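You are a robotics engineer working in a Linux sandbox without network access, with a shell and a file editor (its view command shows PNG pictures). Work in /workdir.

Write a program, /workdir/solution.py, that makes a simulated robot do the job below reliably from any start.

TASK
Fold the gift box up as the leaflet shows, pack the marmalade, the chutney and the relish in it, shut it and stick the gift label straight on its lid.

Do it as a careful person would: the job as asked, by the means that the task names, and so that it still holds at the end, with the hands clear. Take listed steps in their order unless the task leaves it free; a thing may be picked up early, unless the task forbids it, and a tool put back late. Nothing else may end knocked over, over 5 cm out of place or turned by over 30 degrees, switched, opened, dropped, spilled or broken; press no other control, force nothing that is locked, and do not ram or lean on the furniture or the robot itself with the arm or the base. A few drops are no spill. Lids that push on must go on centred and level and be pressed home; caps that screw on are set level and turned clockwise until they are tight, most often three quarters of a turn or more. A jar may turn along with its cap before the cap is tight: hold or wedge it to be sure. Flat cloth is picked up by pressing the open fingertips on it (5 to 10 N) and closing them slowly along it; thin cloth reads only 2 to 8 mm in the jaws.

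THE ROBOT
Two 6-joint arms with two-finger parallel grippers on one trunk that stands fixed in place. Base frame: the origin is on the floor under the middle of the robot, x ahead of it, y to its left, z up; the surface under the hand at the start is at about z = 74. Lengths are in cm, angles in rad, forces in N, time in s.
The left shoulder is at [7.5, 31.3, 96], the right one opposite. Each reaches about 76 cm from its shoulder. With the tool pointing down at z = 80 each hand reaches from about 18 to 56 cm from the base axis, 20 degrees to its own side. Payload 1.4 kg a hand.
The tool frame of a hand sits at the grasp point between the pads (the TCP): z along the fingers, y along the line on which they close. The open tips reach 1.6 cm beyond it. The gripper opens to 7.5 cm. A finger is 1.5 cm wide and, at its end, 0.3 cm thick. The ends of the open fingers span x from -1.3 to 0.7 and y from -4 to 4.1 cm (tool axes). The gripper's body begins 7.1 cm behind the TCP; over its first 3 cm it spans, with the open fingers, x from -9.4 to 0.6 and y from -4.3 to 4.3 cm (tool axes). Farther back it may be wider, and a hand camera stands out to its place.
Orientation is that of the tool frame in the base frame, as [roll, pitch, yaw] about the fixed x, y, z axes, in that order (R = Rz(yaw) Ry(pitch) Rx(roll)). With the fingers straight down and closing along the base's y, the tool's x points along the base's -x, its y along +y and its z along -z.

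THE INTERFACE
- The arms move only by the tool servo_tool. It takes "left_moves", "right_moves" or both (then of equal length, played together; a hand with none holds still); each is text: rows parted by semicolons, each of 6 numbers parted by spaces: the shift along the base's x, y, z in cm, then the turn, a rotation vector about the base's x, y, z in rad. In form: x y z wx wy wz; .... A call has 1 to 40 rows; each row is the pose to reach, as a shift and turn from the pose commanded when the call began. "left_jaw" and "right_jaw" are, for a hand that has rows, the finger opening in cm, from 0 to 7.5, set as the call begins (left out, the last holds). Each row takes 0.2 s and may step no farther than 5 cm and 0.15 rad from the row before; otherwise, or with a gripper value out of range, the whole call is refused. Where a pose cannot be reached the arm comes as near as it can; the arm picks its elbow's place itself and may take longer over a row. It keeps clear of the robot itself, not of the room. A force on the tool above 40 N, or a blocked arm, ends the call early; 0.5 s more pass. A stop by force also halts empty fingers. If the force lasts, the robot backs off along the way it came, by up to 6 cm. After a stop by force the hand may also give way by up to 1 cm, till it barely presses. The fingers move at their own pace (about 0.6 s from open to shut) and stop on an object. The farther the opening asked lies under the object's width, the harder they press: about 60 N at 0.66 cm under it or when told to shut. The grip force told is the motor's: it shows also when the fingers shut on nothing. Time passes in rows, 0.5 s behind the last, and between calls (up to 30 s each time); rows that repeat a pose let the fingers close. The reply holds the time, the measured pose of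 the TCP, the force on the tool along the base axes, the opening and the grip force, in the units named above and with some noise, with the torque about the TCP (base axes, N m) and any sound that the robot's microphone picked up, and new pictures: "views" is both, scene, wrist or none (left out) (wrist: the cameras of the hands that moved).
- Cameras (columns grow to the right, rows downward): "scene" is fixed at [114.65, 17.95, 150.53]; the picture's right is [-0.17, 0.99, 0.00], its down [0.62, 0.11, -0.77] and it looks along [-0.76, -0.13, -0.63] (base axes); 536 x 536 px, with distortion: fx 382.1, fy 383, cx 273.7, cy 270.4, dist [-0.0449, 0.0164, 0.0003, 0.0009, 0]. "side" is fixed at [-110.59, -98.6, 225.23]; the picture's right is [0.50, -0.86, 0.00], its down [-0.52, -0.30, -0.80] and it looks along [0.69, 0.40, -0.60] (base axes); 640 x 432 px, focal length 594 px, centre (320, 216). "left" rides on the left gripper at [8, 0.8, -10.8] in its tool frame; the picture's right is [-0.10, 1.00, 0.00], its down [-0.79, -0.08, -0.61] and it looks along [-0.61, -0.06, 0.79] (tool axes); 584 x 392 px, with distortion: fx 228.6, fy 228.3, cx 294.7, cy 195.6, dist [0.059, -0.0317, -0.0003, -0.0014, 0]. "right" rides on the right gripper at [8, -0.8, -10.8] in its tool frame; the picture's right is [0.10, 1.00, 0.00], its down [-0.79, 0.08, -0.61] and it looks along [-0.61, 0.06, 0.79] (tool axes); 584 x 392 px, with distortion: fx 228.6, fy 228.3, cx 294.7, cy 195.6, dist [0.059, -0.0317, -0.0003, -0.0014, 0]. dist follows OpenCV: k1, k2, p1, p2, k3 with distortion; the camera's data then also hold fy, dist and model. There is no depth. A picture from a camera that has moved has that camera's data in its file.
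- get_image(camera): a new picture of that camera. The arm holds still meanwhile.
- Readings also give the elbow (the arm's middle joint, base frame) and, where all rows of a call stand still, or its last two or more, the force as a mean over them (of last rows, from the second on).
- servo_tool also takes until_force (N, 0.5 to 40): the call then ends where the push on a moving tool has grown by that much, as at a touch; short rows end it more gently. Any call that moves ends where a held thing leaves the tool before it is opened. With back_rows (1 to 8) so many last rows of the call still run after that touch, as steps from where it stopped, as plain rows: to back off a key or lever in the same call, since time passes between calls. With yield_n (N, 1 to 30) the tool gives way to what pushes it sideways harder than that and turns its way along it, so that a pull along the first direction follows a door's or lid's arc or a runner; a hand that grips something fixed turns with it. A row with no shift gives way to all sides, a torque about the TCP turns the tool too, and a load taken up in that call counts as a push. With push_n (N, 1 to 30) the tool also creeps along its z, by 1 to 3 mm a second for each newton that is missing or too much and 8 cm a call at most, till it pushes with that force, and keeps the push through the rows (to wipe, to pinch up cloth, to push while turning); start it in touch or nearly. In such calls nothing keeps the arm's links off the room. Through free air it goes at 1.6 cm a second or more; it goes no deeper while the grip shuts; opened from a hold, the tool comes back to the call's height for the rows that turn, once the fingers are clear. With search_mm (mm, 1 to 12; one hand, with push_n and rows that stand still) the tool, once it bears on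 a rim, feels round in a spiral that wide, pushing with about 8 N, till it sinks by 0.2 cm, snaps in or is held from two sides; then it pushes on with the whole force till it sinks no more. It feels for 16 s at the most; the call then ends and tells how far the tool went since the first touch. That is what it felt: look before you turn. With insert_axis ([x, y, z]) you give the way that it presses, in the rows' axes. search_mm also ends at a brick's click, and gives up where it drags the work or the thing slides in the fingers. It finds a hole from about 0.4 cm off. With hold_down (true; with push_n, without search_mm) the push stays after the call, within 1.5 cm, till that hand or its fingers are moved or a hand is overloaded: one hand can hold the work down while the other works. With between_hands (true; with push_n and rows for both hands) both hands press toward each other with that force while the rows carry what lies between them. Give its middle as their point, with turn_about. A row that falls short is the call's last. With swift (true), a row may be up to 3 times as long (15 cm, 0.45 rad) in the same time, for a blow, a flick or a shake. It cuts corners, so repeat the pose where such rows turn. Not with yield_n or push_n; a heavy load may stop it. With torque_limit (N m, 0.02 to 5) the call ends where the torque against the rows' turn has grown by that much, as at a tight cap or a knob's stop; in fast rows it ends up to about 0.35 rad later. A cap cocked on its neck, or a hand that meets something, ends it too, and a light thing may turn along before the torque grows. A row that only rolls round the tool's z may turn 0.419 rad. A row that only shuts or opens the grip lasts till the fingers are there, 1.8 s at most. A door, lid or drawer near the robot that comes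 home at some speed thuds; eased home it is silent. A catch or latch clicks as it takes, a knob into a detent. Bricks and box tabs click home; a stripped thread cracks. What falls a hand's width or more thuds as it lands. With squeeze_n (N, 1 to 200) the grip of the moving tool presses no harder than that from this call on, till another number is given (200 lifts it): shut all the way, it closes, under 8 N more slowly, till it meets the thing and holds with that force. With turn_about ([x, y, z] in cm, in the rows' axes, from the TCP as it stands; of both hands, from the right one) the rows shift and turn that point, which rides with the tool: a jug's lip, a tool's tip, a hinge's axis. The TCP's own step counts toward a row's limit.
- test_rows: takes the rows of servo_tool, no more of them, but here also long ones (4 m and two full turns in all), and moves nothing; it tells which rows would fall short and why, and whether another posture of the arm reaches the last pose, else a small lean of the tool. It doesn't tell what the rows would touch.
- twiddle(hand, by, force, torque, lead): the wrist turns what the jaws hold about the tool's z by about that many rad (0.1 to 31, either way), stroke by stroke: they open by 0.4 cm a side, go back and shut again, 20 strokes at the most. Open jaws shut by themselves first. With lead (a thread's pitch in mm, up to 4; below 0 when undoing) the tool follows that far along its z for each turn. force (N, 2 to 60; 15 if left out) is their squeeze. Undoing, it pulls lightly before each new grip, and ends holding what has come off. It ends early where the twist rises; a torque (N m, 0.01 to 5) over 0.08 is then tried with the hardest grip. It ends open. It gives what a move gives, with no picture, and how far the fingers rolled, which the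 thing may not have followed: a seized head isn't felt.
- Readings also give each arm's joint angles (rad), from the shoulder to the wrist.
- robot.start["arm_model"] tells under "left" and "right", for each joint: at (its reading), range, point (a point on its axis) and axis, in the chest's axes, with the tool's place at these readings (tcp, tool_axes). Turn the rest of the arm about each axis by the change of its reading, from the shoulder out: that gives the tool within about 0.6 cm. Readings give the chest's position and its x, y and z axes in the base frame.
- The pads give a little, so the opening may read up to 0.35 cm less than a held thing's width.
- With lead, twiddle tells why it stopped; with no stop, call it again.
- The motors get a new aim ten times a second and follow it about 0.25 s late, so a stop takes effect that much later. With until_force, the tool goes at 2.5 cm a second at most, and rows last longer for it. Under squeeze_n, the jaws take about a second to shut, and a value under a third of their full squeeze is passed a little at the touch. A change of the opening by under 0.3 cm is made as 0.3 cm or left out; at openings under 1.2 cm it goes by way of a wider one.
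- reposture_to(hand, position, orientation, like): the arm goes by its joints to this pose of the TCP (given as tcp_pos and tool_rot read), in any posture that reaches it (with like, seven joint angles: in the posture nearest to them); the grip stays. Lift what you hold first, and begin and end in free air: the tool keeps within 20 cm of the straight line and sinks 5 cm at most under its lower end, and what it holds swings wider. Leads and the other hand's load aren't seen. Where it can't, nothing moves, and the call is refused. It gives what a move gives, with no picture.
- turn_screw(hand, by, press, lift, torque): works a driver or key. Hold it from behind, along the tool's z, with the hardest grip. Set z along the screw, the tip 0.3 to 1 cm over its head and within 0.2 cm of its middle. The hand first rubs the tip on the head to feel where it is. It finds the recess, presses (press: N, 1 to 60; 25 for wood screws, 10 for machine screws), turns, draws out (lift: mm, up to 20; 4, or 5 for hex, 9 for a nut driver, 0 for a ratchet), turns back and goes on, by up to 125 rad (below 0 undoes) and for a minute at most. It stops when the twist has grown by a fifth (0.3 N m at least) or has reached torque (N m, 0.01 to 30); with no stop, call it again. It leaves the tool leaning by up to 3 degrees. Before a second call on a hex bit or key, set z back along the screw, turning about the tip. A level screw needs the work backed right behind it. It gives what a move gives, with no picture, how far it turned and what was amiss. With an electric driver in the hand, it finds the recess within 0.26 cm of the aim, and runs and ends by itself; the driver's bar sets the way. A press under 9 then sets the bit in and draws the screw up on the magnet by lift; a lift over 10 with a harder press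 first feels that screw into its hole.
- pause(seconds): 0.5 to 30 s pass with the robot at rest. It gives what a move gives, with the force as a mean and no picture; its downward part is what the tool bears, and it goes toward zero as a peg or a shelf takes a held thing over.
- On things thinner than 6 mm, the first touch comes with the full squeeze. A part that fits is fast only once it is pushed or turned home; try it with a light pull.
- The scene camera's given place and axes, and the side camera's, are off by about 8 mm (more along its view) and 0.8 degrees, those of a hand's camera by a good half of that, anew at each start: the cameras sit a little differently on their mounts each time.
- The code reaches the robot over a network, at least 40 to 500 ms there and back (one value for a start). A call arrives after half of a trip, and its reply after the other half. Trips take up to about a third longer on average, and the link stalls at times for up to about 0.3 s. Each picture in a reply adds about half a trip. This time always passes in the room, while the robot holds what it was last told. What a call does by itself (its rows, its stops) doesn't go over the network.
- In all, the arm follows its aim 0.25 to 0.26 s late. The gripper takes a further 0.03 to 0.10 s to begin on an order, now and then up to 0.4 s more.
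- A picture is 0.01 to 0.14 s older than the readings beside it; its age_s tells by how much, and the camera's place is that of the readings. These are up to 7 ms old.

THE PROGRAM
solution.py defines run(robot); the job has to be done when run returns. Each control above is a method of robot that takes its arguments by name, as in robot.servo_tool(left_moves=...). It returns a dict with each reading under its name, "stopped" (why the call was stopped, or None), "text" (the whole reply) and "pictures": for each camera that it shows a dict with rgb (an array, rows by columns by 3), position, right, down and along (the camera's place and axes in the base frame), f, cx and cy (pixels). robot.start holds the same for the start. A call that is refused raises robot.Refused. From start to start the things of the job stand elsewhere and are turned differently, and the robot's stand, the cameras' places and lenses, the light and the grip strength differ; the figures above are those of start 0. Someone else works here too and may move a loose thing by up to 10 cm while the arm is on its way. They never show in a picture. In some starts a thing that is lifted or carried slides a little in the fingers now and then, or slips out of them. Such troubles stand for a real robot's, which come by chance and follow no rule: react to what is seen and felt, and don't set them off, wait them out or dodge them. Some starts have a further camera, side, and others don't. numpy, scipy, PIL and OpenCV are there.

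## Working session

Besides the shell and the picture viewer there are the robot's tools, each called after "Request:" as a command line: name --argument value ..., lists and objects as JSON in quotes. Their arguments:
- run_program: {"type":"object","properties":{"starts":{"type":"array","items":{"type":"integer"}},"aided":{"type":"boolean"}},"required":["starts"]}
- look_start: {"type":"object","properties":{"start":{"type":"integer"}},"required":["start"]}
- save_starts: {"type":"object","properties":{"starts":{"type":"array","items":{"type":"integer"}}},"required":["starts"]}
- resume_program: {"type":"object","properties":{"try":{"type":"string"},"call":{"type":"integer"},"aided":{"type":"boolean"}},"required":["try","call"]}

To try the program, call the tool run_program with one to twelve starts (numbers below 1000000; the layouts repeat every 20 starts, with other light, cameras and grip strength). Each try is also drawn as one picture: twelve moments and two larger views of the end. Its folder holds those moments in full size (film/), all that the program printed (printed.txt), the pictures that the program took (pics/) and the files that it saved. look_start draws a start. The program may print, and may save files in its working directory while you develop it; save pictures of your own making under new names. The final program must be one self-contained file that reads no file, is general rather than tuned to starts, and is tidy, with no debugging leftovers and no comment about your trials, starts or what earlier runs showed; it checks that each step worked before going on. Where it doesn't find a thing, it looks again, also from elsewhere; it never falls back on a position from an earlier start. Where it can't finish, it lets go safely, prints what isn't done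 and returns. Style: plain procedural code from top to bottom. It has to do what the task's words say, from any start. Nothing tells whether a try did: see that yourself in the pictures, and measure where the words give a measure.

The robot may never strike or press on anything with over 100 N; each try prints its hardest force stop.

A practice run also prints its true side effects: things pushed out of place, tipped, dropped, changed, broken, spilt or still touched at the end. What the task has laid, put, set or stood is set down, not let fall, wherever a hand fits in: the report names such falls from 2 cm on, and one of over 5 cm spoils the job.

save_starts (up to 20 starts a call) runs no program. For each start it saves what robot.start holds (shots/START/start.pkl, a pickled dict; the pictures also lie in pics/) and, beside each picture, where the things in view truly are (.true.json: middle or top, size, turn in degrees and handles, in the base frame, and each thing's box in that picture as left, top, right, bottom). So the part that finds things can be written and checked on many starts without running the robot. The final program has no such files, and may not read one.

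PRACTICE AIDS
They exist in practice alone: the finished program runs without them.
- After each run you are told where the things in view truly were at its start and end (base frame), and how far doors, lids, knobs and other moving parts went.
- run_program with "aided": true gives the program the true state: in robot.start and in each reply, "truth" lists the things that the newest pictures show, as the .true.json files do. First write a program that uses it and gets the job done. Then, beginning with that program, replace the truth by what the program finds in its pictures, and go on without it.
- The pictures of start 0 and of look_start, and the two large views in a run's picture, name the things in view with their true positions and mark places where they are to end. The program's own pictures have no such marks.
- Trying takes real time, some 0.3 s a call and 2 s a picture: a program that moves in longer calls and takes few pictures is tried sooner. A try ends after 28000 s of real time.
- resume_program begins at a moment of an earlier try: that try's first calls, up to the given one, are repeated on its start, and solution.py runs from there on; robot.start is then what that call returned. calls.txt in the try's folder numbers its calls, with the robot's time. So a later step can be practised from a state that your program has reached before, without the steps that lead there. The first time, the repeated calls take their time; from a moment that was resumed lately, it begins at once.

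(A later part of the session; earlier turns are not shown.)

```bash
cd /workdir && cat src/h_pack.py src/i_shut.py
```

```text
# ---------------------------------------------------------------- packing

IN_JAR = np.array([-0.2, 0, 0.5])


def jar_plan(hand, top, wide, rise):
    """Steps that reach down over a jar."""
    leans = [lean for lean in (0, 15, 25, 35, 45) for _ in range(36)]
    axes = [turn(EZ, 10 * k * DEG) @ turn(EY, -lean * DEG) @ DOWN for k, lean in enumerate(leans)]
    plans = [[Step(placed(R, top + height * EZ, IN_JAR), wide) for height in (rise, 0.5, -1.5)] for R in axes]
    rolls = ik(hand, np.array([where(hand)] + [steps[0].pose for steps in plans]))[0][:, 5]
    return best_plans(hand, plans, 0.002 * np.array(leans) + 0.02 * abs(rolls[1:] - rolls[0]), 'move a jar')[0][0]


def seek_jar(hand, name):
    """Looks anew for a jar and for the things about it."""
    top, views = S['blocks'][name].pose[:3, 3], []
    for away, spread in [([-2, 0, 24], 16), ([-8, 8 * SIDE[hand], 36], 30)]:
        views.append(look_at(hand, top, away))
        tray, fit = find_tray(views)
        if fit > 0.35:
            note_tray(tray)
        found = {jar: find_jar(views, jar, top[:2], spread) for jar in JARS if not packed(jar) or jar == name}
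        for jar, (seen, fit) in found.items():
            if fit > 0.4:
                note_jar(jar, seen[:2, 3])
        if found[name][1] > 0.4:
            return
    raise Trouble('the %s is not to be found' % name)


def reach_for_jar(hand, name):
    """Takes the open hand over a jar, wherever that now stands, and gives the steps down to it."""
    for _ in range(3):
        block = S['blocks'].pop(name)
        try:
            steps = jar_plan(hand, block.pose[:3, 3], 7.5, 4)
        finally:
            S['blocks'][name] = block
        travel({hand: steps})
        if not S['robot']:
            return steps
        seen, fit = find_jar([look(hand)], name, block.pose[:2, 3], 3)
        off = (seen - block.pose)[:3, 3] * [1, 1, 0]; log('jar', off, fit, seen[:2, 3] - TRUTH[name]['centre'][:2] if name in TRUTH else '')
        if fit > 0.35 and np.linalg.norm(off) < 1.2:
            return [step._replace(pose=shift(off) @ step.pose) for step in steps]
        seek_jar(hand, name)
    raise Trouble('the %s does not stay in its place' % name)


def holds_jar(hand):
    return abs(opening(hand) - 2 * JAR_RADIUS + 0.2) < 0.4


def set_jar_down(hand, steps):
    move({hand: [step._replace(jaw=0) for step in steps[1:]] + [Step(steps[-1].pose, 0, -2.5 * EZ)]}, pace=0.7); probe(hand, 'put')
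    S[hand]['laden'] = False
    check(holds_jar(hand), 'the jar has slipped from the hand')
    move({hand: [Step(steps[-1].pose)]}, rest=0)
    set_jaw(hand, steps[-1].jaw, 1)
    move({hand: steps[1::-1]}, rest=0)


def pack_jar(hand, name, spot):
    """Takes a jar and stands it on a spot of the box's floor; if it can't get there, it is put back."""
    take = reach_for_jar(hand, name)
    S['blocks'][name] = jar_block(ZERO)
    try:
        move({hand: take[1:]})
        set_jaw(hand, 0, 1, squeeze_n=200); probe(hand, 'jar')
        check(holds_jar(hand), 'the %s is not in the hand' % name)
        S[hand]['laden'] = True
        move({hand: [Step(shift(6 * EZ) @ take[-1].pose)]}, rest=0)
        for _ in range(3):
            put = jar_plan(hand, apply(S['box'], [*spot, CARD + JAR_HEIGHT]), 5.2, 7)
            carry(hand, put, ZERO)
            if box_unmoved([hand]):
                break
            survey([other(hand)])
        set_jar_down(hand, put)
    finally:
        if S[hand]['laden'] and holds_jar(hand):
            carry(hand, take, ZERO)
            set_jar_down(hand, take)
        note_jar(name, apply(where(hand), IN_JAR)[:2])


# ---------------------------------------------------------------- shutting the lid

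ON_LID = ('lid', 'tuck', 'left wing', 'right wing')
HALF_SHUT, TUCKED = 45, 74


def round_flap(name, stance, tilt, radius, jaw, end):
    """Steps in which one finger takes a flap of the lid round its crease, till the flap and the lid lie between the fingers."""
    place, lean, flip = stance
    frame, rest, nail = crease(name), S['folds'][name], NAIL + flip * (jaw / 2 + 0.15) * EY

    def step(angle, gap=0, out=0):
        force = frame[:3, :3] @ folded(angle) @ EZ * resistance(name, angle) / radius
        return Step(placed(across(frame, tilt, lean, flip), apply(frame, folded(angle) @ [radius + out, place, -0.4 - gap]), nail), jaw, force, nail, {name: angle}, () if gap else ON_LID)
    return [step(rest, 2.5, 3), step(rest, 2)] + [step(angle) for angle in np.linspace(rest, end, 8)]


def lid_grip(name, stance, tilt, depth, jaw, angle):
    """The step in which the fingers reach over a flap's crease."""
    place, lean, flip = stance
    frame = crease(name)
    return Step(placed(across(frame, tilt, lean, flip), apply(frame, folded(tilt) @ [0, place, -depth]), TIP), jaw, ZERO, TIP, {name: angle}, ON_LID)


def with_lid(step, angle, **folds):
    """A step as it is when the hand has gone along with the lid."""
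    folds = {**step.folds, **folds, 'lid': angle}
    return step._replace(pose=panel_frames(folds)['lid'] @ inv(panel_frames()['lid']) @ step.pose, folds=folds)


def against_grip(hand, steps, **options):
    """Takes a hand through steps while the other one, which grips the lid, takes up its push."""
    grip = S[other(hand)]['goal']
    move({hand: steps, other(hand): [grip._replace(force=-step.force, point=apply(inv(grip.pose) @ step.pose, step.point)) for step in steps]}, **options)


def wing_stances(hand):
    return [(-SIDE[hand] * place, SIDE[hand] * lean, flip) for place in (6.2, 7.2) for lean in range(-56, 57, 8) for flip in (1, -1)]


def wing_plan(hand, rest):
    """Steps to reach past a flat wing and set the lid upright, to fold the wing onto the lid, and to let go of it once the lid is half shut."""
    name, flat = hand + ' wing', {side + ' wing': 175 for side in SIDE}

    def plan(stance):
        grip, clamp = partial(lid_grip, name, stance, -90), lid_grip(name, stance, -90, 2.5, 0, 175)
        behind = shift(with_lid(clamp, rest).pose[:3, 3] - clamp.pose[:3, 3])
        reach = [step._replace(pose=behind @ step.pose, folds={'lid': rest}) for step in (grip(-7, 5.5, 0), grip(1.3, 5.5, 0))]
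        return (reach + [grip(1.3, 5.5, 0)] + round_flap(name, stance, -90, 4, 6.5, 128) + [clamp]
                + [with_lid(step, HALF_SHUT, **flat) for step in (clamp, grip(2, 3.5, 175), grip(-3, 3.5, 175))])
    choices = wing_stances(hand)
    steps = best_plans(hand, [plan(stance) for stance in choices], [0.004 * abs(stance[1]) for stance in choices], 'fold its wing')[0][0]
    return steps[:3], steps[3:-3], steps[-2:]


def fold_wings(hand):
    """Folds the wings flat onto the lid and lowers them into the box. The other hand keeps hold of the lid; its steps to let go are given."""
    helper, rest = other(hand), S['folds']['lid']
    S['folds']['lid'] = 0
    reach, fold, leave = (dict(zip((hand, helper), parts)) for parts in zip(wing_plan(hand, rest), wing_plan(helper, 0)))
    S['folds']['lid'] = rest
    approach({hand: reach[hand]})
    move({hand: reach[hand][1:]})
    set_jaw(hand, 0, 1, squeeze_n=40); probe(hand, 'lid')
    check(opening(hand) > 0.08, 'the lid is not in the hand')
    S['folds']['lid'] = 0
    for side in (helper, hand):
        if side == hand:
            set_jaw(hand, reach[hand][0].jaw, 1)
            move({hand: [reach[hand][0]._replace(pose=reach[hand][2].pose @ inv(reach[hand][1].pose) @ reach[hand][0].pose)]}, rest=0)
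        travel({side: fold[side]})
        against_grip(side, fold[side][1:-1], pace=0.5)
        against_grip(side, [fold[side][-1]._replace(jaw=6.5)], rest=0)
        set_jaw(side, 0, 1, squeeze_n=25); probe(side, 'clamp')
        S['folds'][side + ' wing'] = 175
    move({side: [with_lid(fold[side][-1], angle) for angle in np.linspace(S['folds']['lid'], HALF_SHUT, 6)] for side in SIDE})
    S['folds']['lid'] = HALF_SHUT
    move({hand: leave[hand]}, pace=0.5, rest=0, squeeze_n=200)
    S['folds'][hand + ' wing'] = 95
    return leave[helper]


def take_lid(hand):
    """Grips the half-shut lid from the side, pressing its wing flat, and gives the steps to let go."""
    name = hand + ' wing'

    def plan(stance):
        grips = [lid_grip(name, stance, -90, *part) for part in [(-3, 3.5, 95), (2, 3.5, 175), (2.5, 0, 175)]]
        return grips + [with_lid(step, HALF_SHUT) for step in grips[::-1]]
    choices = wing_stances(hand)
    steps = best_plans(hand, [plan(stance) for stance in choices], [0.004 * abs(stance[1]) for stance in choices], 'take the lid')[0][0]
    approach({hand: steps})
    move({hand: steps[1:2]}, pace=0.6)
    set_jaw(hand, 0, 1, squeeze_n=25); probe(hand, 'clamp')
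    check(opening(hand) > 0.08, 'the lid is not in the hand')
    move({hand: steps[2:4]})
    S['folds'].update(steps[3].folds)
    return steps[4:]


def shut_lid(hand):
    leave = take_lid(other(hand)) if S['folds']['lid'] > 30 and min(S['folds'][side + ' wing'] for side in SIDE) > 70 else fold_wings(hand)
    survey([hand])
    check(min(S['folds'][side + ' wing'] for side in SIDE) > 70, 'a wing is not in the box')
    tuck_in(hand, leave)


def tuck_in(hand, leave):
    """Pinches the lid and its flap together, and so leads the flap in behind the front wall."""
    helper = other(hand)

    def plan(stance):
        grip, wings = partial(lid_grip, 'tuck', stance, -118), {side + ' wing': 90 for side in SIDE}
        return (round_flap('tuck', stance, -118, 3.8, 5.4, 118) + [with_lid(grip(3.3, 3.3, 128), angle, **wings) for angle in np.linspace(S['folds']['lid'], TUCKED, 4)]
                + [with_lid(grip(depth, 4.5, 102), TUCKED, **wings) for depth in (2, -2.5)])
    choices = stances((-5, -2.5, 0, 2.5, 5))
    plans = [plan(stance) for stance in choices]
    room = np.array([min(arms_slack(bodies(hand, step), S[helper]['body']) for step in steps[:11:2]) for steps in plans])
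    steps = best_plans(hand, plans, 3 * tightness(room / 3) + [0.005 * abs(lean) + 0.02 * abs(place) for place, lean, _ in choices], 'fold the flap')[0][0]
    travel({hand: steps})
    against_grip(hand, steps[1:10], pace=0.5); show(hand)
    follow(hand, steps[10:11] * 2); show(hand)
    move({helper: leave}, pace=0.5, rest=0, squeeze_n=200); show(hand)
    follow(hand, steps[10:14], pace=0.5); show(hand)
    move({hand: steps[14:]}, pace=0.5)
    S['folds'].update(steps[-1].folds)
```

```bash
cd /workdir && ./mk dev/f1.py && wc -l solution.py src/*.py && ls runs | tail -5 && cat dev/f1.py
```

```text
  2260 solution.py
   150 src/a_kin.py
   249 src/b_box.py
   262 src/c_ctl.py
    59 src/d_cam.py
   186 src/e_see.py
    70 src/f_things.py
   244 src/f_track.py
   447 src/g_fold.py
    87 src/h_pack.py
   128 src/i_shut.py
    97 src/j_label.py
   166 src/k_job.py
   111 src/z_dbg.py
  4516 total
dry2.pkl
dry3.pkl
dry4.pkl
dry5.pkl
dry9.pkl
def job():
    find_things(calibrate()); log('box', state_text(S['box'], {}, true_box(), {}) if TRUTH else '')
    main()
```

Request:
run_program --starts '[9,0,1,5,6,7,8,10,11,12,13,14]' --aided true

```text
start 9: the program ran to its end; ended at 887 s after 486 calls; force stops 0; side effects: none; picture: runs/107_start9/film.png
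truly, at the start (base frame, cm): gift box middle [35.3, 2.1, 74.1], turned -79.0 degrees; marmalade middle [43.5, 27.5, 76.7], turned 24.0 degrees; gift box inside top [35.7, 2.2, 74.3], turned -79.0 degrees; chutney middle [39.0, 34.4, 76.7], turned 33.0 degrees; relish middle [34.5, 41.2, 76.7], turned 42.0 degrees; gift label middle [41.8, -32.0, 81.5], turned -110.0 degrees; gift box front wall middle [26.6, 0.3, 74.1], turned to 0.0 degrees (shut 90.0, open 0.0); gift box right front ear middle [29.1, -11.4, 74.1], turned to -0.0 degrees (shut 90.0, open 0.0); gift box right outer wall middle [37.9, -10.8, 74.1], turned to -0.0 degrees (shut 90.0, open 0.0); gift box left front ear middle [24.3, 12.1, 74.1], turned to -0.0 degrees (shut 90.0, open 0.0); gift box right wall top middle [38.6, -14.3, 74.1], turned to 0.0 degrees (shut 90.0, open 0.0); gift box left inner wall middle [31.3, 21.9, 74.1], turned to 0.0 degrees (shut 90.0, open 0.0); gift box left outer wall middle [32.7, 14.9, 74.1], turned to -0.0 degrees (shut 90.0, open 0.0); gift box back wall middle [44.0, 3.8, 74.1], turned to -0.0 degrees (shut 90.0, open 0.0); gift box left wall top middle [32.0, 18.4, 74.1], turned to 0.0 degrees (shut 90.0, open 0.0); gift box right inner wall middle [39.3, -17.7, 74.1], turned to 0.0 degrees (shut 90.0, open 0.0)
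truly, at the end (base frame, cm): gift box middle [58.8, 2.1, 79.6], turned 26.0 degrees; marmalade middle [43.4, 27.5, 76.7], turned 24.0 degrees; gift box inside top [58.7, 2.3, 79.3], turned 26.0 degrees; chutney middle [39.0, 34.4, 76.7], turned 33.0 degrees; relish middle [34.5, 41.2, 76.7], turned 42.0 degrees; gift label middle [41.3, -32.6, 81.5], turned -106.0 degrees; gift box left wall top middle [47.4, 3.5, 81.2], turned to 84.4 degrees (shut 90.0, open 0.0); gift box left front ear middle [49.2, -0.1, 83.5], turned to 89.5 degrees (shut 90.0, open 0.0); gift box left inner wall middle [49.1, 0.9, 80.4], turned to 94.9 degrees (shut 90.0, open 0.0); gift box left outer wall middle [48.5, 0.5, 80.4], turned to 89.6 degrees (shut 90.0, open 0.0); gift box front wall middle [58.0, 3.7, 86.0], turned to 87.8 degrees (shut 90.0, open 0.0); gift box left lid wing middle [43.0, 9.0, 75.6], turned to -0.0 degrees (shut 90.0, open 0.0); gift box lid middle [52.9, 13.9, 75.6], turned to -7.9 degrees (shut 90.0, open 0.0); label feeder middle [45.2, -33.7, 77.7], turned -106.0 degrees; gift box back wall middle [56.8, 6.1, 74.7], turned to 87.2 degrees (shut 90.0, open 0.0); gift box tuck flap middle [49.2, 21.3, 75.0], turned to -20.2 degrees (shut 90.0, open 0.0)
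truly, parts that move: gift box front wall turns from 90 (shut) to 0 (open) degrees: 0 at the start, 0 to 136.8 on the way, 87.8 at the end; gift box right front ear turns from 90 (shut) to 0 (open) degrees: -0 at the start, -4.1 to 164.3 on the way, 86.3 at the end; gift box right outer wall turns from 90 (shut) to 0 (open) degrees: -0 at the start, -0.1 to 90.5 on the way, 90.1 at the end; gift box left front ear turns from 90 (shut) to 0 (open) degrees: -0 at the start, -4.1 to 159.6 on the way, 89.5 at the end; gift box right wall top turns from 90 (shut) to 0 (open) degrees: 0 at the start, -37 to 91.5 on the way, -31.6 at the end; gift box left inner wall turns from 90 (shut) to 0 (open) degrees: 0 at the start, 0 to 108.8 on the way, 94.9 at the end; gift box left outer wall turns from 90 (shut) to 0 (open) degrees: -0 at the start, -0 to 90.4 on the way, 89.6 at the end; gift box back wall turns from 90 (shut) to 0 (open) degrees: -0 at the start, -0.1 to 87.7 on the way, 87.2 at the end
cal 1.00 n=12
GAVE UP the box is not to be made out ['close_side l ', 'TROUBLE a move ended early: stopped in row 10 (left hand): the arm was blocked; the commanded pose is now the measured one']
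real 1817 cpu 130 jobs 21

start 0: the program ran to its end; ended at 926 s after 514 calls; force stops 1, the hardest at 40 N; side effects: jam box right side is still touched; jam box right inner is still touched; jam box right dust is still touched; picture: runs/107_start0/film.png
truly, at the start (base frame, cm): gift box middle [30.9, -8.1, 74.1], turned -78.0 degrees; marmalade middle [43.5, 37.0, 76.7], turned -167.0 degrees; gift box inside top [31.3, -8.0, 74.3], turned -78.0 degrees; chutney middle [46.7, 29.4, 76.7], turned -158.0 degrees; relish middle [49.8, 21.9, 76.7], turned -149.0 degrees; gift label middle [39.3, -45.5, 81.5], turned -129.0 degrees; gift box front wall middle [22.3, -10.0, 74.1], turned to 0.0 degrees (shut 90.0, open 0.0); gift box right front ear middle [25.0, -21.7, 74.1], turned to -0.0 degrees (shut 90.0, open 0.0); gift box left front ear middle [19.8, 1.8, 74.1], turned to -0.0 degrees (shut 90.0, open 0.0); gift box right outer wall middle [33.8, -20.9, 74.1], turned to -0.0 degrees (shut 90.0, open 0.0); gift box left outer wall middle [28.1, 4.7, 74.1], turned to -0.0 degrees (shut 90.0, open 0.0); gift box back wall middle [39.7, -6.1, 74.1], turned to -0.0 degrees (shut 90.0, open 0.0); gift box right wall top middle [34.5, -24.4, 74.1], turned to 0.0 degrees (shut 90.0, open 0.0); gift box left wall top middle [27.4, 8.2, 74.1], turned to 0.0 degrees (shut 90.0, open 0.0); gift box right back ear middle [42.1, -17.9, 74.1], turned to 0.0 degrees (shut 90.0, open 0.0); gift box left back ear middle [36.9, 5.5, 74.1], turned to 0.0 degrees (shut 90.0, open 0.0)
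truly, at the end (base frame, cm): gift box middle [52.3, -9.0, 90.3], turned -141.0 degrees; marmalade middle [43.5, 37.0, 76.7], turned -167.0 degrees; gift box inside top [52.6, -9.2, 90.0], turned -141.0 degrees; chutney middle [46.7, 29.4, 76.7], turned -158.0 degrees; relish middle [49.8, 21.9, 76.7], turned -149.0 degrees; gift label middle [39.3, -45.5, 81.5], turned -129.0 degrees; gift box right front ear middle [44.8, -16.0, 93.3], turned to 89.3 degrees (shut 90.0, open 0.0); gift box right outer wall middle [46.1, -17.4, 90.3], turned to 89.0 degrees (shut 90.0, open 0.0); gift box right inner wall middle [47.4, -16.7, 90.8], turned to 91.8 degrees (shut 90.0, open 0.0); gift box right wall top middle [47.8, -19.6, 92.2], turned to 73.6 degrees (shut 90.0, open 0.0); gift box right back ear middle [48.2, -18.5, 87.6], turned to 89.3 degrees (shut 90.0, open 0.0); gift box front wall middle [50.8, -9.1, 97.0], turned to 82.3 degrees (shut 90.0, open 0.0); gift box back wall middle [56.6, -13.4, 87.2], turned to 82.3 degrees (shut 90.0, open 0.0); gift box right lid wing middle [53.0, -27.0, 87.3], turned to -1.4 degrees (shut 90.0, open 0.0); gift box lid middle [61.5, -20.2, 89.4], turned to -19.0 degrees (shut 90.0, open 0.0); gift box left front ear middle [59.5, -4.3, 96.9], turned to 86.5 degrees (shut 90.0, open 0.0)
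truly, parts that move: gift box front wall turns from 90 (shut) to 0 (open) degrees: 0 at the start, 0 to 138.8 on the way, 82.3 at the end; gift box right front ear turns from 90 (shut) to 0 (open) degrees: -0 at the start, -7.4 to 158.5 on the way, 89.3 at the end; gift box left front ear turns from 90 (shut) to 0 (open) degrees: -0 at the start, -7.4 to 171.3 on the way, 86.5 at the end; gift box right outer wall turns from 90 (shut) to 0 (open) degrees: -0 at the start, -1 to 90.4 on the way, 89 at the end; gift box left outer wall turns from 90 (shut) to 0 (open) degrees: -0 at the start, -0 to 90.5 on the way, 42.4 at the end; gift box back wall turns from 90 (shut) to 0 (open) degrees: -0 at the start, -0.1 to 92.4 on the way, 82.3 at the end; gift box right wall top turns from 90 (shut) to 0 (open) degrees: 0 at the start, 0 to 95.7 on the way, 73.6 at the end; gift box left wall top turns from 90 (shut) to 0 (open) degrees: 0 at the start, -4.5 to 81.9 on the way, -4.5 at the end
cal 0.86 n=12
GAVE UP the box is not to be made out ['close_side r ', 'TROUBLE a move ended early: stopped in row 10 (left hand): the force on the tool passed its limit at 40 N (the readings are from after the stop); the commanded pose is now the measured one']
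real 1940 cpu 118 jobs 22

start 1: the program ran to its end; ended at 1077 s after 525 calls; force stops 1, the hardest at 41 N; side effects: jam box left side is still touched; jam box left inner is still touched; picture: runs/107_start1/film.png
truly, at the start (base frame, cm): gift box middle [32.5, -15.8, 74.1], turned -75.0 degrees; marmalade middle [46.8, 33.6, 76.7], turned 122.0 degrees; gift box inside top [32.9, -15.7, 74.3], turned -75.0 degrees; chutney middle [40.6, 28.2, 76.7], turned 131.0 degrees; relish middle [34.5, 22.8, 76.7], turned 140.0 degrees; gift label middle [42.4, -45.7, 81.5], turned -121.0 degrees; gift box left inner wall middle [27.4, 3.8, 74.1], turned to 0.0 degrees (shut 90.0, open 0.0); gift box left wall top middle [28.3, 0.4, 74.1], turned to 0.0 degrees (shut 90.0, open 0.0); gift box left outer wall middle [29.2, -3.1, 74.1], turned to -0.0 degrees (shut 90.0, open 0.0); gift box left back ear middle [38.0, -1.9, 74.1], turned to 0.0 degrees (shut 90.0, open 0.0); gift box left front ear middle [21.0, -6.4, 74.1], turned to -0.0 degrees (shut 90.0, open 0.0); jar tray middle [40.6, 28.2, 74.6], turned 131.0 degrees; gift box front wall middle [24.0, -18.0, 74.1], turned to 0.0 degrees (shut 90.0, open 0.0); gift box left lid wing middle [46.8, -0.6, 74.1], turned to 0.0 degrees (shut 90.0, open 0.0); gift box back wall middle [41.2, -13.5, 74.1], turned to -0.0 degrees (shut 90.0, open 0.0); gift box right front ear middle [27.1, -29.6, 74.1], turned to -0.0 degrees (shut 90.0, open 0.0)
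truly, at the end (base frame, cm): gift box middle [50.0, -1.4, 95.9], turned -60.0 degrees; marmalade middle [46.8, 33.6, 76.7], turned 122.0 degrees; gift box inside top [50.4, -1.3, 95.8], turned -60.0 degrees; chutney middle [40.6, 28.2, 76.7], turned 131.0 degrees; relish middle [34.5, 22.8, 76.7], turned 140.0 degrees; gift label middle [42.4, -45.7, 81.5], turned -121.0 degrees; gift box left front ear middle [45.3, 7.2, 92.2], turned to 89.9 degrees (shut 90.0, open 0.0); gift box left wall top middle [49.5, 9.6, 92.2], turned to 58.0 degrees (shut 90.0, open 0.0); gift box left inner wall middle [48.3, 7.0, 91.0], turned to 121.5 degrees (shut 90.0, open 0.0); gift box left outer wall middle [48.0, 7.1, 90.4], turned to 90.4 degrees (shut 90.0, open 0.0); gift box front wall middle [46.5, 1.9, 100.4], turned to 87.9 degrees (shut 90.0, open 0.0); gift box left lid wing middle [57.7, 13.3, 89.0], turned to -0.2 degrees (shut 90.0, open 0.0); gift box back wall middle [56.3, 0.4, 94.4], turned to 87.5 degrees (shut 90.0, open 0.0); gift box lid middle [61.6, 6.6, 97.0], turned to -20.4 degrees (shut 90.0, open 0.0); gift box right inner wall middle [54.6, -4.2, 104.1], turned to 98.9 degrees (shut 90.0, open 0.0); gift box right wall top middle [56.0, -1.9, 105.8], turned to 80.4 degrees (shut 90.0, open 0.0)
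truly, parts that move: gift box left inner wall turns from 90 (shut) to 0 (open) degrees: 0 at the start, 0 to 144.9 on the way, 121.5 at the end; gift box left wall top turns from 90 (shut) to 0 (open) degrees: 0 at the start, -0.5 to 82.7 on the way, 58 at the end; gift box left outer wall turns from 90 (shut) to 0 (open) degrees: -0 at the start, -0.1 to 90.6 on the way, 90.4 at the end; gift box left back ear turns from 90 (shut) to 0 (open) degrees: 0 at the start, -1.3 to 149.5 on the way, 90.1 at the end; gift box left front ear turns from 90 (shut) to 0 (open) degrees: -0 at the start, -9.2 to 158.5 on the way, 89.9 at the end; gift box front wall turns from 90 (shut) to 0 (open) degrees: 0 at the start, 0 to 139.5 on the way, 87.9 at the end; gift box left lid wing turns from 90 (shut) to 0 (open) degrees: 0 at the start, -0.2 to 0 on the way, -0.2 at the end; gift box back wall turns from 90 (shut) to 0 (open) degrees: -0 at the start, -0 to 87.9 on the way, 87.5 at the end
cal 1.31 n=12
GAVE UP the box is not to be made out ['close_side r ', 'TROUBLE a move ended early: stopped in row 11 (left hand): the force on the tool passed its limit at 41 N (the readings are from after the stop); the commanded pose is now the measured one']
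real 2131 cpu 96 jobs 23

start 5: the program ran to its end; ended at 731 s after 391 calls; force stops 0; side effects: none; picture: runs/107_start5/film.png
truly, at the start (base frame, cm): gift box middle [33.8, 8.0, 74.1], turned -66.0 degrees; marmalade middle [29.2, 40.1, 76.7], turned -57.0 degrees; gift box inside top [34.2, 8.2, 74.3], turned -66.0 degrees; chutney middle [35.3, 45.5, 76.7], turned -48.0 degrees; relish middle [41.5, 51.0, 76.7], turned -39.0 degrees; gift label middle [45.9, -34.0, 81.5], turned -78.0 degrees; gift box front wall middle [25.7, 4.4, 74.1], turned to 0.0 degrees (shut 90.0, open 0.0); gift box right front ear middle [30.7, -6.5, 74.1], turned to -0.0 degrees (shut 90.0, open 0.0); gift box left front ear middle [20.9, 15.4, 74.1], turned to -0.0 degrees (shut 90.0, open 0.0); gift box right outer wall middle [39.2, -3.9, 74.1], turned to -0.0 degrees (shut 90.0, open 0.0); gift box left outer wall middle [28.5, 20.0, 74.1], turned to -0.0 degrees (shut 90.0, open 0.0); gift box right wall top middle [40.7, -7.2, 74.1], turned to 0.0 degrees (shut 90.0, open 0.0); gift box back wall middle [42.0, 11.7, 74.1], turned to -0.0 degrees (shut 90.0, open 0.0); gift box right back ear middle [46.7, 0.7, 74.1], turned to 0.0 degrees (shut 90.0, open 0.0); gift box left wall top middle [27.0, 23.3, 74.1], turned to 0.0 degrees (shut 90.0, open 0.0); gift box right inner wall middle [42.1, -10.4, 74.1], turned to 0.0 degrees (shut 90.0, open 0.0)
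truly, at the end (base frame, cm): gift box middle [37.9, -1.2, 74.1], turned -74.0 degrees; marmalade middle [29.2, 40.1, 76.7], turned -57.0 degrees; gift box inside top [38.2, -1.1, 74.3], turned -74.0 degrees; chutney middle [35.3, 45.5, 76.7], turned -48.0 degrees; relish middle [41.5, 51.0, 76.7], turned -39.0 degrees; gift label middle [45.9, -34.0, 81.5], turned -78.0 degrees; gift box left lid wing middle [41.6, 11.4, 86.0], turned to -0.4 degrees (shut 90.0, open 0.0); gift box tuck flap middle [47.0, 1.4, 93.9], turned to -4.8 degrees (shut 90.0, open 0.0); gift box right lid wing middle [47.7, -9.9, 86.0], turned to 0.0 degrees (shut 90.0, open 0.0); gift box lid middle [44.6, 0.7, 85.9], turned to -16.1 degrees (shut 90.0, open 0.0); gift box left wall top middle [35.2, 7.9, 80.7], turned to 87.1 degrees (shut 90.0, open 0.0); gift box left outer wall middle [35.1, 8.3, 77.4], turned to 89.6 degrees (shut 90.0, open 0.0); gift box left inner wall middle [35.3, 7.6, 77.5], turned to 92.2 degrees (shut 90.0, open 0.0); gift box right back ear middle [43.8, -10.1, 77.2], turned to 73.2 degrees (shut 90.0, open 0.0); gift box right front ear middle [37.5, -11.1, 77.2], turned to 90.8 degrees (shut 90.0, open 0.0); gift box back wall middle [43.3, 0.3, 77.4], turned to 90.6 degrees (shut 90.0, open 0.0)
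truly, parts that move: gift box front wall turns from 90 (shut) to 0 (open) degrees: 0 at the start, 0 to 137.6 on the way, 90.8 at the end; gift box right front ear turns from 90 (shut) to 0 (open) degrees: -0 at the start, -5.1 to 170.6 on the way, 90.8 at the end; gift box left front ear turns from 90 (shut) to 0 (open) degrees: -0 at the start, -5.1 to 153.9 on the way, 89.5 at the end; gift box right outer wall turns from 90 (shut) to 0 (open) degrees: -0 at the start, -0.1 to 5.1 on the way, 0.4 at the end; gift box left outer wall turns from 90 (shut) to 0 (open) degrees: -0 at the start, -0.1 to 90.6 on the way, 89.6 at the end; gift box right wall top turns from 90 (shut) to 0 (open) degrees: 0 at the start, -0.4 to 0.9 on the way, 0.4 at the end; gift box back wall turns from 90 (shut) to 0 (open) degrees: -0 at the start, -0 to 91.2 on the way, 90.6 at the end; gift box right back ear turns from 90 (shut) to 0 (open) degrees: 0 at the start, -1.3 to 144.1 on the way, 73.2 at the end
cal 1.21 n=12
GAVE UP there is no room on the table to go on ['raise_side l ', 'close_side l ']
real 1437 cpu 92 jobs 16

start 6: the program ran to its end; ended at 810 s after 444 calls; force stops 1, the hardest at 42 N; side effects: jam box left side is still touched; jam box left inner is still touched; picture: runs/107_start6/film.png
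truly, at the start (base frame, cm): gift box middle [41.3, -3.1, 74.1], turned -89.0 degrees; marmalade middle [39.5, 31.5, 76.7], turned -92.0 degrees; gift box inside top [41.7, -3.0, 74.3], turned -89.0 degrees; chutney middle [47.7, 32.5, 76.7], turned -83.0 degrees; relish middle [55.8, 33.5, 76.7], turned -74.0 degrees; gift label middle [53.3, -37.6, 81.5], turned -80.0 degrees; gift box left inner wall middle [40.9, 17.1, 74.1], turned to 0.0 degrees (shut 90.0, open 0.0); gift box left wall top middle [41.0, 13.6, 74.1], turned to 0.0 degrees (shut 90.0, open 0.0); gift box left front ear middle [32.3, 8.7, 74.1], turned to -0.0 degrees (shut 90.0, open 0.0); gift box left outer wall middle [41.0, 10.0, 74.1], turned to -0.0 degrees (shut 90.0, open 0.0); label feeder middle [57.3, -36.9, 77.7], turned -80.0 degrees; jar tray middle [47.7, 32.5, 74.6], turned -83.0 degrees; gift box right inner wall middle [41.8, -23.3, 74.1], turned to 0.0 degrees (shut 90.0, open 0.0); gift box left back ear middle [49.8, 9.1, 74.1], turned to 0.0 degrees (shut 90.0, open 0.0); gift box right wall top middle [41.7, -19.7, 74.1], turned to 0.0 degrees (shut 90.0, open 0.0); gift box front wall middle [32.4, -3.3, 74.1], turned to 0.0 degrees (shut 90.0, open 0.0)
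truly, at the end (base frame, cm): gift box middle [50.1, 6.7, 94.2], turned -35.0 degrees; marmalade middle [39.5, 31.5, 76.7], turned -92.0 degrees; gift box inside top [50.4, 6.9, 94.1], turned -35.0 degrees; chutney middle [47.7, 32.5, 76.7], turned -83.0 degrees; relish middle [55.8, 33.5, 76.7], turned -74.0 degrees; gift label middle [53.3, -37.6, 81.5], turned -80.0 degrees; gift box left wall top middle [44.9, 16.7, 91.7], turned to 61.3 degrees (shut 90.0, open 0.0); gift box left front ear middle [41.9, 13.0, 92.1], turned to 89.9 degrees (shut 90.0, open 0.0); gift box left inner wall middle [44.6, 14.0, 90.4], turned to 118.3 degrees (shut 90.0, open 0.0); gift box left outer wall middle [44.2, 14.0, 89.9], turned to 90.3 degrees (shut 90.0, open 0.0); gift box front wall middle [46.2, 8.1, 99.4], turned to 87.6 degrees (shut 90.0, open 0.0); gift box left lid wing middle [50.7, 23.6, 88.0], turned to -1.5 degrees (shut 90.0, open 0.0); gift box back wall middle [54.9, 10.8, 92.2], turned to 87.1 degrees (shut 90.0, open 0.0); gift box lid middle [57.8, 18.5, 94.8], turned to -20.4 degrees (shut 90.0, open 0.0); gift box right front ear middle [54.3, 4.3, 103.7], turned to 86.7 degrees (shut 90.0, open 0.0); gift box right back ear middle [59.5, 5.7, 99.8], turned to 79.3 degrees (shut 90.0, open 0.0)
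truly, parts that move: gift box left inner wall turns from 90 (shut) to 0 (open) degrees: 0 at the start, 0 to 131.4 on the way, 118.3 at the end; gift box left wall top turns from 90 (shut) to 0 (open) degrees: 0 at the start, -2.3 to 98.8 on the way, 61.3 at the end; gift box left front ear turns from 90 (shut) to 0 (open) degrees: -0 at the start, -4.5 to 156.7 on the way, 89.9 at the end; gift box left outer wall turns from 90 (shut) to 0 (open) degrees: -0 at the start, -0.1 to 90.6 on the way, 90.3 at the end; gift box right inner wall turns from 90 (shut) to 0 (open) degrees: 0 at the start, 0 to 95.8 on the way, 53 at the end; gift box left back ear turns from 90 (shut) to 0 (open) degrees: 0 at the start, -1.3 to 151.2 on the way, 89.9 at the end; gift box right wall top turns from 90 (shut) to 0 (open) degrees: 0 at the start, -0.5 to 97.2 on the way, 52.2 at the end; gift box front wall turns from 90 (shut) to 0 (open) degrees: 0 at the start, 0 to 137.1 on the way, 87.6 at the end
cal 0.93 n=12
GAVE UP the box is not to be made out ['close_side r ', 'TROUBLE a move ended early: stopped in row 11 (left hand): the force on the tool passed its limit at 42 N (the readings are from after the stop); the commanded pose is now the measured one']
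real 1723 cpu 105 jobs 20

start 7: the program ran to its end; ended at 922 s after 502 calls; force stops 5, the hardest at 50 N; side effects: none; picture: runs/107_start7/film.png
truly, at the start (base frame, cm): gift box middle [32.6, -5.0, 74.1], turned -103.0 degrees; marmalade middle [63.6, 24.0, 76.7], turned 83.0 degrees; gift box inside top [32.9, -5.1, 74.3], turned -103.0 degrees; chutney middle [55.4, 23.7, 76.7], turned 92.0 degrees; relish middle [47.2, 23.3, 76.7], turned 101.0 degrees; gift label middle [34.1, -43.8, 81.5], turned -104.0 degrees; gift box right outer wall middle [29.6, -17.8, 74.1], turned to -0.0 degrees (shut 90.0, open 0.0); gift box right wall top middle [28.7, -21.3, 74.1], turned to 0.0 degrees (shut 90.0, open 0.0); gift box right front ear middle [21.3, -14.7, 74.1], turned to -0.0 degrees (shut 90.0, open 0.0); gift box right back ear middle [38.3, -18.7, 74.1], turned to 0.0 degrees (shut 90.0, open 0.0); gift box right inner wall middle [27.9, -24.7, 74.1], turned to 0.0 degrees (shut 90.0, open 0.0); gift box front wall middle [23.9, -3.0, 74.1], turned to 0.0 degrees (shut 90.0, open 0.0); gift box back wall middle [41.2, -7.1, 74.1], turned to -0.0 degrees (shut 90.0, open 0.0); gift box right lid wing middle [47.2, -19.9, 74.1], turned to 0.0 degrees (shut 90.0, open 0.0); gift box lid middle [49.7, -9.1, 74.1], turned to -0.0 degrees (shut 90.0, open 0.0); gift box left outer wall middle [35.6, 7.7, 74.1], turned to -0.0 degrees (shut 90.0, open 0.0)
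truly, at the end (base frame, cm): gift box middle [41.6, -6.8, 79.5], turned -109.0 degrees; marmalade middle [63.6, 24.0, 76.7], turned 83.0 degrees; gift box inside top [41.8, -6.9, 79.2], turned -109.0 degrees; chutney middle [55.4, 23.7, 76.7], turned 92.0 degrees; relish middle [47.2, 23.3, 76.7], turned 101.0 degrees; gift label middle [34.1, -43.8, 81.5], turned -104.0 degrees; gift box right front ear middle [40.5, -16.7, 83.6], turned to 85.9 degrees (shut 90.0, open 0.0); gift box right inner wall middle [44.5, -19.6, 81.6], turned to 48.2 degrees (shut 90.0, open 0.0); gift box right wall top middle [41.8, -21.7, 81.0], turned to 52.5 degrees (shut 90.0, open 0.0); gift box right outer wall middle [39.9, -18.9, 80.2], turned to 49.4 degrees (shut 90.0, open 0.0); gift box front wall middle [43.0, -7.3, 86.0], turned to 87.9 degrees (shut 90.0, open 0.0); gift box right back ear middle [42.2, -17.3, 77.3], turned to 84.4 degrees (shut 90.0, open 0.0); gift box left front ear middle [46.7, 1.5, 83.6], turned to 89.5 degrees (shut 90.0, open 0.0); gift box left outer wall middle [47.8, 1.5, 80.5], turned to 89.6 degrees (shut 90.0, open 0.0); gift box right lid wing middle [50.6, -21.7, 75.2], turned to -0.1 degrees (shut 90.0, open 0.0); gift box left inner wall middle [47.6, 0.8, 80.5], turned to 94.4 degrees (shut 90.0, open 0.0)
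truly, parts that move: gift box right outer wall turns from 90 (shut) to 0 (open) degrees: -0 at the start, -0.1 to 90.4 on the way, 49.4 at the end; gift box right wall top turns from 90 (shut) to 0 (open) degrees: 0 at the start, -0.6 to 97 on the way, 52.5 at the end; gift box right front ear turns from 90 (shut) to 0 (open) degrees: -0 at the start, -1.2 to 160.5 on the way, 85.9 at the end; gift box right back ear turns from 90 (shut) to 0 (open) degrees: 0 at the start, -1.4 to 153.7 on the way, 84.4 at the end; gift box right inner wall turns from 90 (shut) to 0 (open) degrees: 0 at the start, 0 to 88.5 on the way, 48.2 at the end; gift box front wall turns from 90 (shut) to 0 (open) degrees: 0 at the start, 0 to 134.9 on the way, 87.9 at the end; gift box back wall turns from 90 (shut) to 0 (open) degrees: -0 at the start, -0 to 92.4 on the way, 87.6 at the end; gift box right lid wing turns from 90 (shut) to 0 (open) degrees: 0 at the start, -0.1 to 0.1 on the way, -0.1 at the end
cal 1.19 n=12
GAVE UP the box is not to be made out ['close_side r ', 'TROUBLE a move ended early: stopped in row 10 (left hand): the force on the tool passed its limit at 41 N (the readings are from after the stop); the commanded pose is now the measured one']
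real 1832 cpu 114 jobs 26

start 8: the program ran to its end; ended at 877 s after 500 calls; force stops 7, the hardest at 48 N; side effects: none; picture: runs/107_start8/film.png
truly, at the start (base frame, cm): gift box middle [41.0, -6.3, 74.1], turned -76.0 degrees; marmalade middle [48.7, 29.9, 76.7], turned -128.0 degrees; gift box inside top [41.3, -6.2, 74.3], turned -76.0 degrees; chutney middle [55.9, 26.0, 76.7], turned -119.0 degrees; relish middle [63.1, 22.1, 76.7], turned -110.0 degrees; gift label middle [54.8, -47.5, 81.5], turned -60.0 degrees; gift box right front ear middle [35.4, -20.1, 74.1], turned to -0.0 degrees (shut 90.0, open 0.0); gift box right inner wall middle [45.9, -25.9, 74.1], turned to 0.0 degrees (shut 90.0, open 0.0); label feeder middle [58.3, -45.5, 77.7], turned -60.0 degrees; gift box right wall top middle [45.1, -22.5, 74.1], turned to 0.0 degrees (shut 90.0, open 0.0); gift box right outer wall middle [44.2, -19.0, 74.1], turned to -0.0 degrees (shut 90.0, open 0.0); jar tray middle [55.9, 26.0, 74.6], turned -119.0 degrees; gift box left inner wall middle [36.0, 13.3, 74.1], turned to 0.0 degrees (shut 90.0, open 0.0)
truly, at the end (base frame, cm): gift box middle [40.5, -2.1, 74.1], turned -89.0 degrees; marmalade middle [48.7, 29.9, 76.7], turned -128.0 degrees; gift box inside top [40.9, -2.1, 74.3], turned -89.0 degrees; chutney middle [55.9, 26.0, 76.7], turned -119.0 degrees; relish middle [63.1, 22.1, 76.7], turned -110.0 degrees; gift label middle [54.8, -47.5, 81.5], turned -60.0 degrees; gift box left lid wing middle [48.7, 9.1, 85.6], turned to 0.1 degrees (shut 90.0, open 0.0); gift box right lid wing middle [49.0, -13.1, 85.6], turned to 0.1 degrees (shut 90.0, open 0.0); gift box right wall top middle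 [40.6, -11.6, 80.7], turned to 79.6 degrees (shut 90.0, open 0.0); gift box tuck flap middle [52.8, -1.9, 92.9], turned to -7.5 degrees (shut 90.0, open 0.0); gift box lid middle [48.8, -2.0, 85.6], turned to -23.2 degrees (shut 90.0, open 0.0); gift box left back ear middle [43.7, 7.9, 77.4], turned to 80.2 degrees (shut 90.0, open 0.0); gift box right inner wall middle [40.6, -11.2, 77.6], turned to 99.7 degrees (shut 90.0, open 0.0); gift box right outer wall middle [40.6, -12.0, 77.4], turned to 89.6 degrees (shut 90.0, open 0.0); gift box right back ear middle [43.9, -11.6, 77.4], turned to 89.5 degrees (shut 90.0, open 0.0); gift box right front ear middle [37.3, -11.7, 77.4], turned to 89.5 degrees (shut 90.0, open 0.0)
truly, parts that move: gift box right front ear turns from 90 (shut) to 0 (open) degrees: -0 at the start, -3.1 to 158.7 on the way, 89.5 at the end; gift box right inner wall turns from 90 (shut) to 0 (open) degrees: 0 at the start, 0 to 120.9 on the way, 99.7 at the end; gift box right wall top turns from 90 (shut) to 0 (open) degrees: 0 at the start, -0.5 to 80.7 on the way, 79.6 at the end; gift box right outer wall turns from 90 (shut) to 0 (open) degrees: -0 at the start, -0.1 to 90.4 on the way, 89.6 at the end; gift box left inner wall turns from 90 (shut) to 0 (open) degrees: 0 at the start, 0 to 38.1 on the way, 13.7 at the end; gift box left wall top turns from 90 (shut) to 0 (open) degrees: 0 at the start, -0.6 to 1.2 on the way, 0.2 at the end; gift box front wall turns from 90 (shut) to 0 (open) degrees: 0 at the start, 0 to 136.4 on the way, 87.6 at the end; gift box right back ear turns from 90 (shut) to 0 (open) degrees: 0 at the start, -1.3 to 151.8 on the way, 89.5 at the end
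cal 1.95 n=12
GAVE UP a step has failed again and again ['TROUBLE a move ended early: stopped in row 12 (left hand): the force on the tool passed its limit at 48 N (the readings are from after the stop); the commanded pose is now the measured one', 'raise_side l ']
real 1753 cpu 106 jobs 31

start 10: the program ran to its end; ended at 1016 s after 513 calls; force stops 1, the hardest at 43 N; side effects: jam box left side is still touched; jam box left inner is still touched; jam box lid is still touched; picture: runs/107_start10/film.png
truly, at the start (base frame, cm): gift box middle [34.4, 3.9, 74.1], turned -72.0 degrees; marmalade middle [50.6, 46.6, 76.7], turned 146.0 degrees; gift box inside top [34.8, 4.0, 74.3], turned -72.0 degrees; chutney middle [47.1, 39.2, 76.7], turned 155.0 degrees; relish middle [43.6, 31.7, 76.7], turned 164.0 degrees; gift label middle [45.6, -42.9, 81.5], turned -49.0 degrees; gift box front wall middle [25.9, 1.1, 74.1], turned to 0.0 degrees (shut 90.0, open 0.0); gift box left inner wall middle [28.2, 23.1, 74.1], turned to 0.0 degrees (shut 90.0, open 0.0); gift box left wall top middle [29.3, 19.7, 74.1], turned to 0.0 degrees (shut 90.0, open 0.0); gift box left outer wall middle [30.4, 16.3, 74.1], turned to -0.0 degrees (shut 90.0, open 0.0); gift box right front ear middle [29.7, -10.3, 74.1], turned to -0.0 degrees (shut 90.0, open 0.0); gift box left back ear middle [39.0, 18.0, 74.1], turned to 0.0 degrees (shut 90.0, open 0.0); gift box right outer wall middle [38.4, -8.6, 74.1], turned to -0.0 degrees (shut 90.0, open 0.0); gift box left front ear middle [22.4, 12.6, 74.1], turned to -0.0 degrees (shut 90.0, open 0.0); gift box right wall top middle [39.5, -12.0, 74.1], turned to 0.0 degrees (shut 90.0, open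 0.0); gift box left lid wing middle [47.8, 19.8, 74.1], turned to 0.0 degrees (shut 90.0, open 0.0)
truly, at the end (base frame, cm): gift box middle [51.1, 4.4, 93.1], turned -35.0 degrees; marmalade middle [50.6, 46.6, 76.7], turned 146.0 degrees; gift box inside top [51.4, 4.7, 93.0], turned -35.0 degrees; chutney middle [47.1, 39.2, 76.7], turned 155.0 degrees; relish middle [43.6, 31.7, 76.7], turned 164.0 degrees; gift label middle [45.6, -42.9, 81.5], turned -49.0 degrees; gift box left wall top middle [45.2, 14.2, 91.2], turned to 75.6 degrees (shut 90.0, open 0.0); gift box left front ear middle [42.6, 10.3, 91.1], turned to 89.5 degrees (shut 90.0, open 0.0); gift box left inner wall middle [45.2, 11.5, 89.6], turned to 104.7 degrees (shut 90.0, open 0.0); gift box left outer wall middle [44.8, 11.6, 89.1], turned to 89.8 degrees (shut 90.0, open 0.0); gift box front wall middle [47.0, 5.0, 98.2], turned to 88.3 degrees (shut 90.0, open 0.0); gift box back wall middle [55.7, 9.1, 91.6], turned to 85.6 degrees (shut 90.0, open 0.0); gift box left lid wing middle [51.3, 21.7, 87.6], turned to -2.7 degrees (shut 90.0, open 0.0); gift box lid middle [58.6, 16.6, 94.3], turned to -28.6 degrees (shut 90.0, open 0.0); gift box right front ear middle [55.1, 1.5, 102.4], turned to 88.7 degrees (shut 90.0, open 0.0); gift box right back ear middle [60.4, 3.7, 98.9], turned to 79.2 degrees (shut 90.0, open 0.0)
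truly, parts that move: gift box front wall turns from 90 (shut) to 0 (open) degrees: 0 at the start, 0 to 138.7 on the way, 88.3 at the end; gift box left inner wall turns from 90 (shut) to 0 (open) degrees: 0 at the start, 0 to 108.6 on the way, 104.7 at the end; gift box left wall top turns from 90 (shut) to 0 (open) degrees: 0 at the start, -0.6 to 95 on the way, 75.6 at the end; gift box left outer wall turns from 90 (shut) to 0 (open) degrees: -0 at the start, -0.1 to 90.6 on the way, 89.8 at the end; gift box right front ear turns from 90 (shut) to 0 (open) degrees: -0 at the start, -7.4 to 160.9 on the way, 88.7 at the end; gift box left back ear turns from 90 (shut) to 0 (open) degrees: 0 at the start, -1.3 to 165.5 on the way, 89.5 at the end; gift box right outer wall turns from 90 (shut) to 0 (open) degrees: -0 at the start, -0.1 to 90.5 on the way, 28.1 at the end; gift box left front ear turns from 90 (shut) to 0 (open) degrees: -0 at the start, -7.4 to 160.3 on the way, 89.5 at the end
cal 0.92 n=12
GAVE UP the box is not to be made out ['close_side r ', 'TROUBLE a move ended early: stopped in row 10 (left hand): the force on the tool passed its limit at 43 N (the readings are from after the stop); the commanded pose is now the measured one']
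real 1995 cpu 122 jobs 23

start 11: the program ran to its end; ended at 1246 s after 617 calls; force stops 2, the hardest at 62 N; side effects: none; picture: runs/107_start11/film.png
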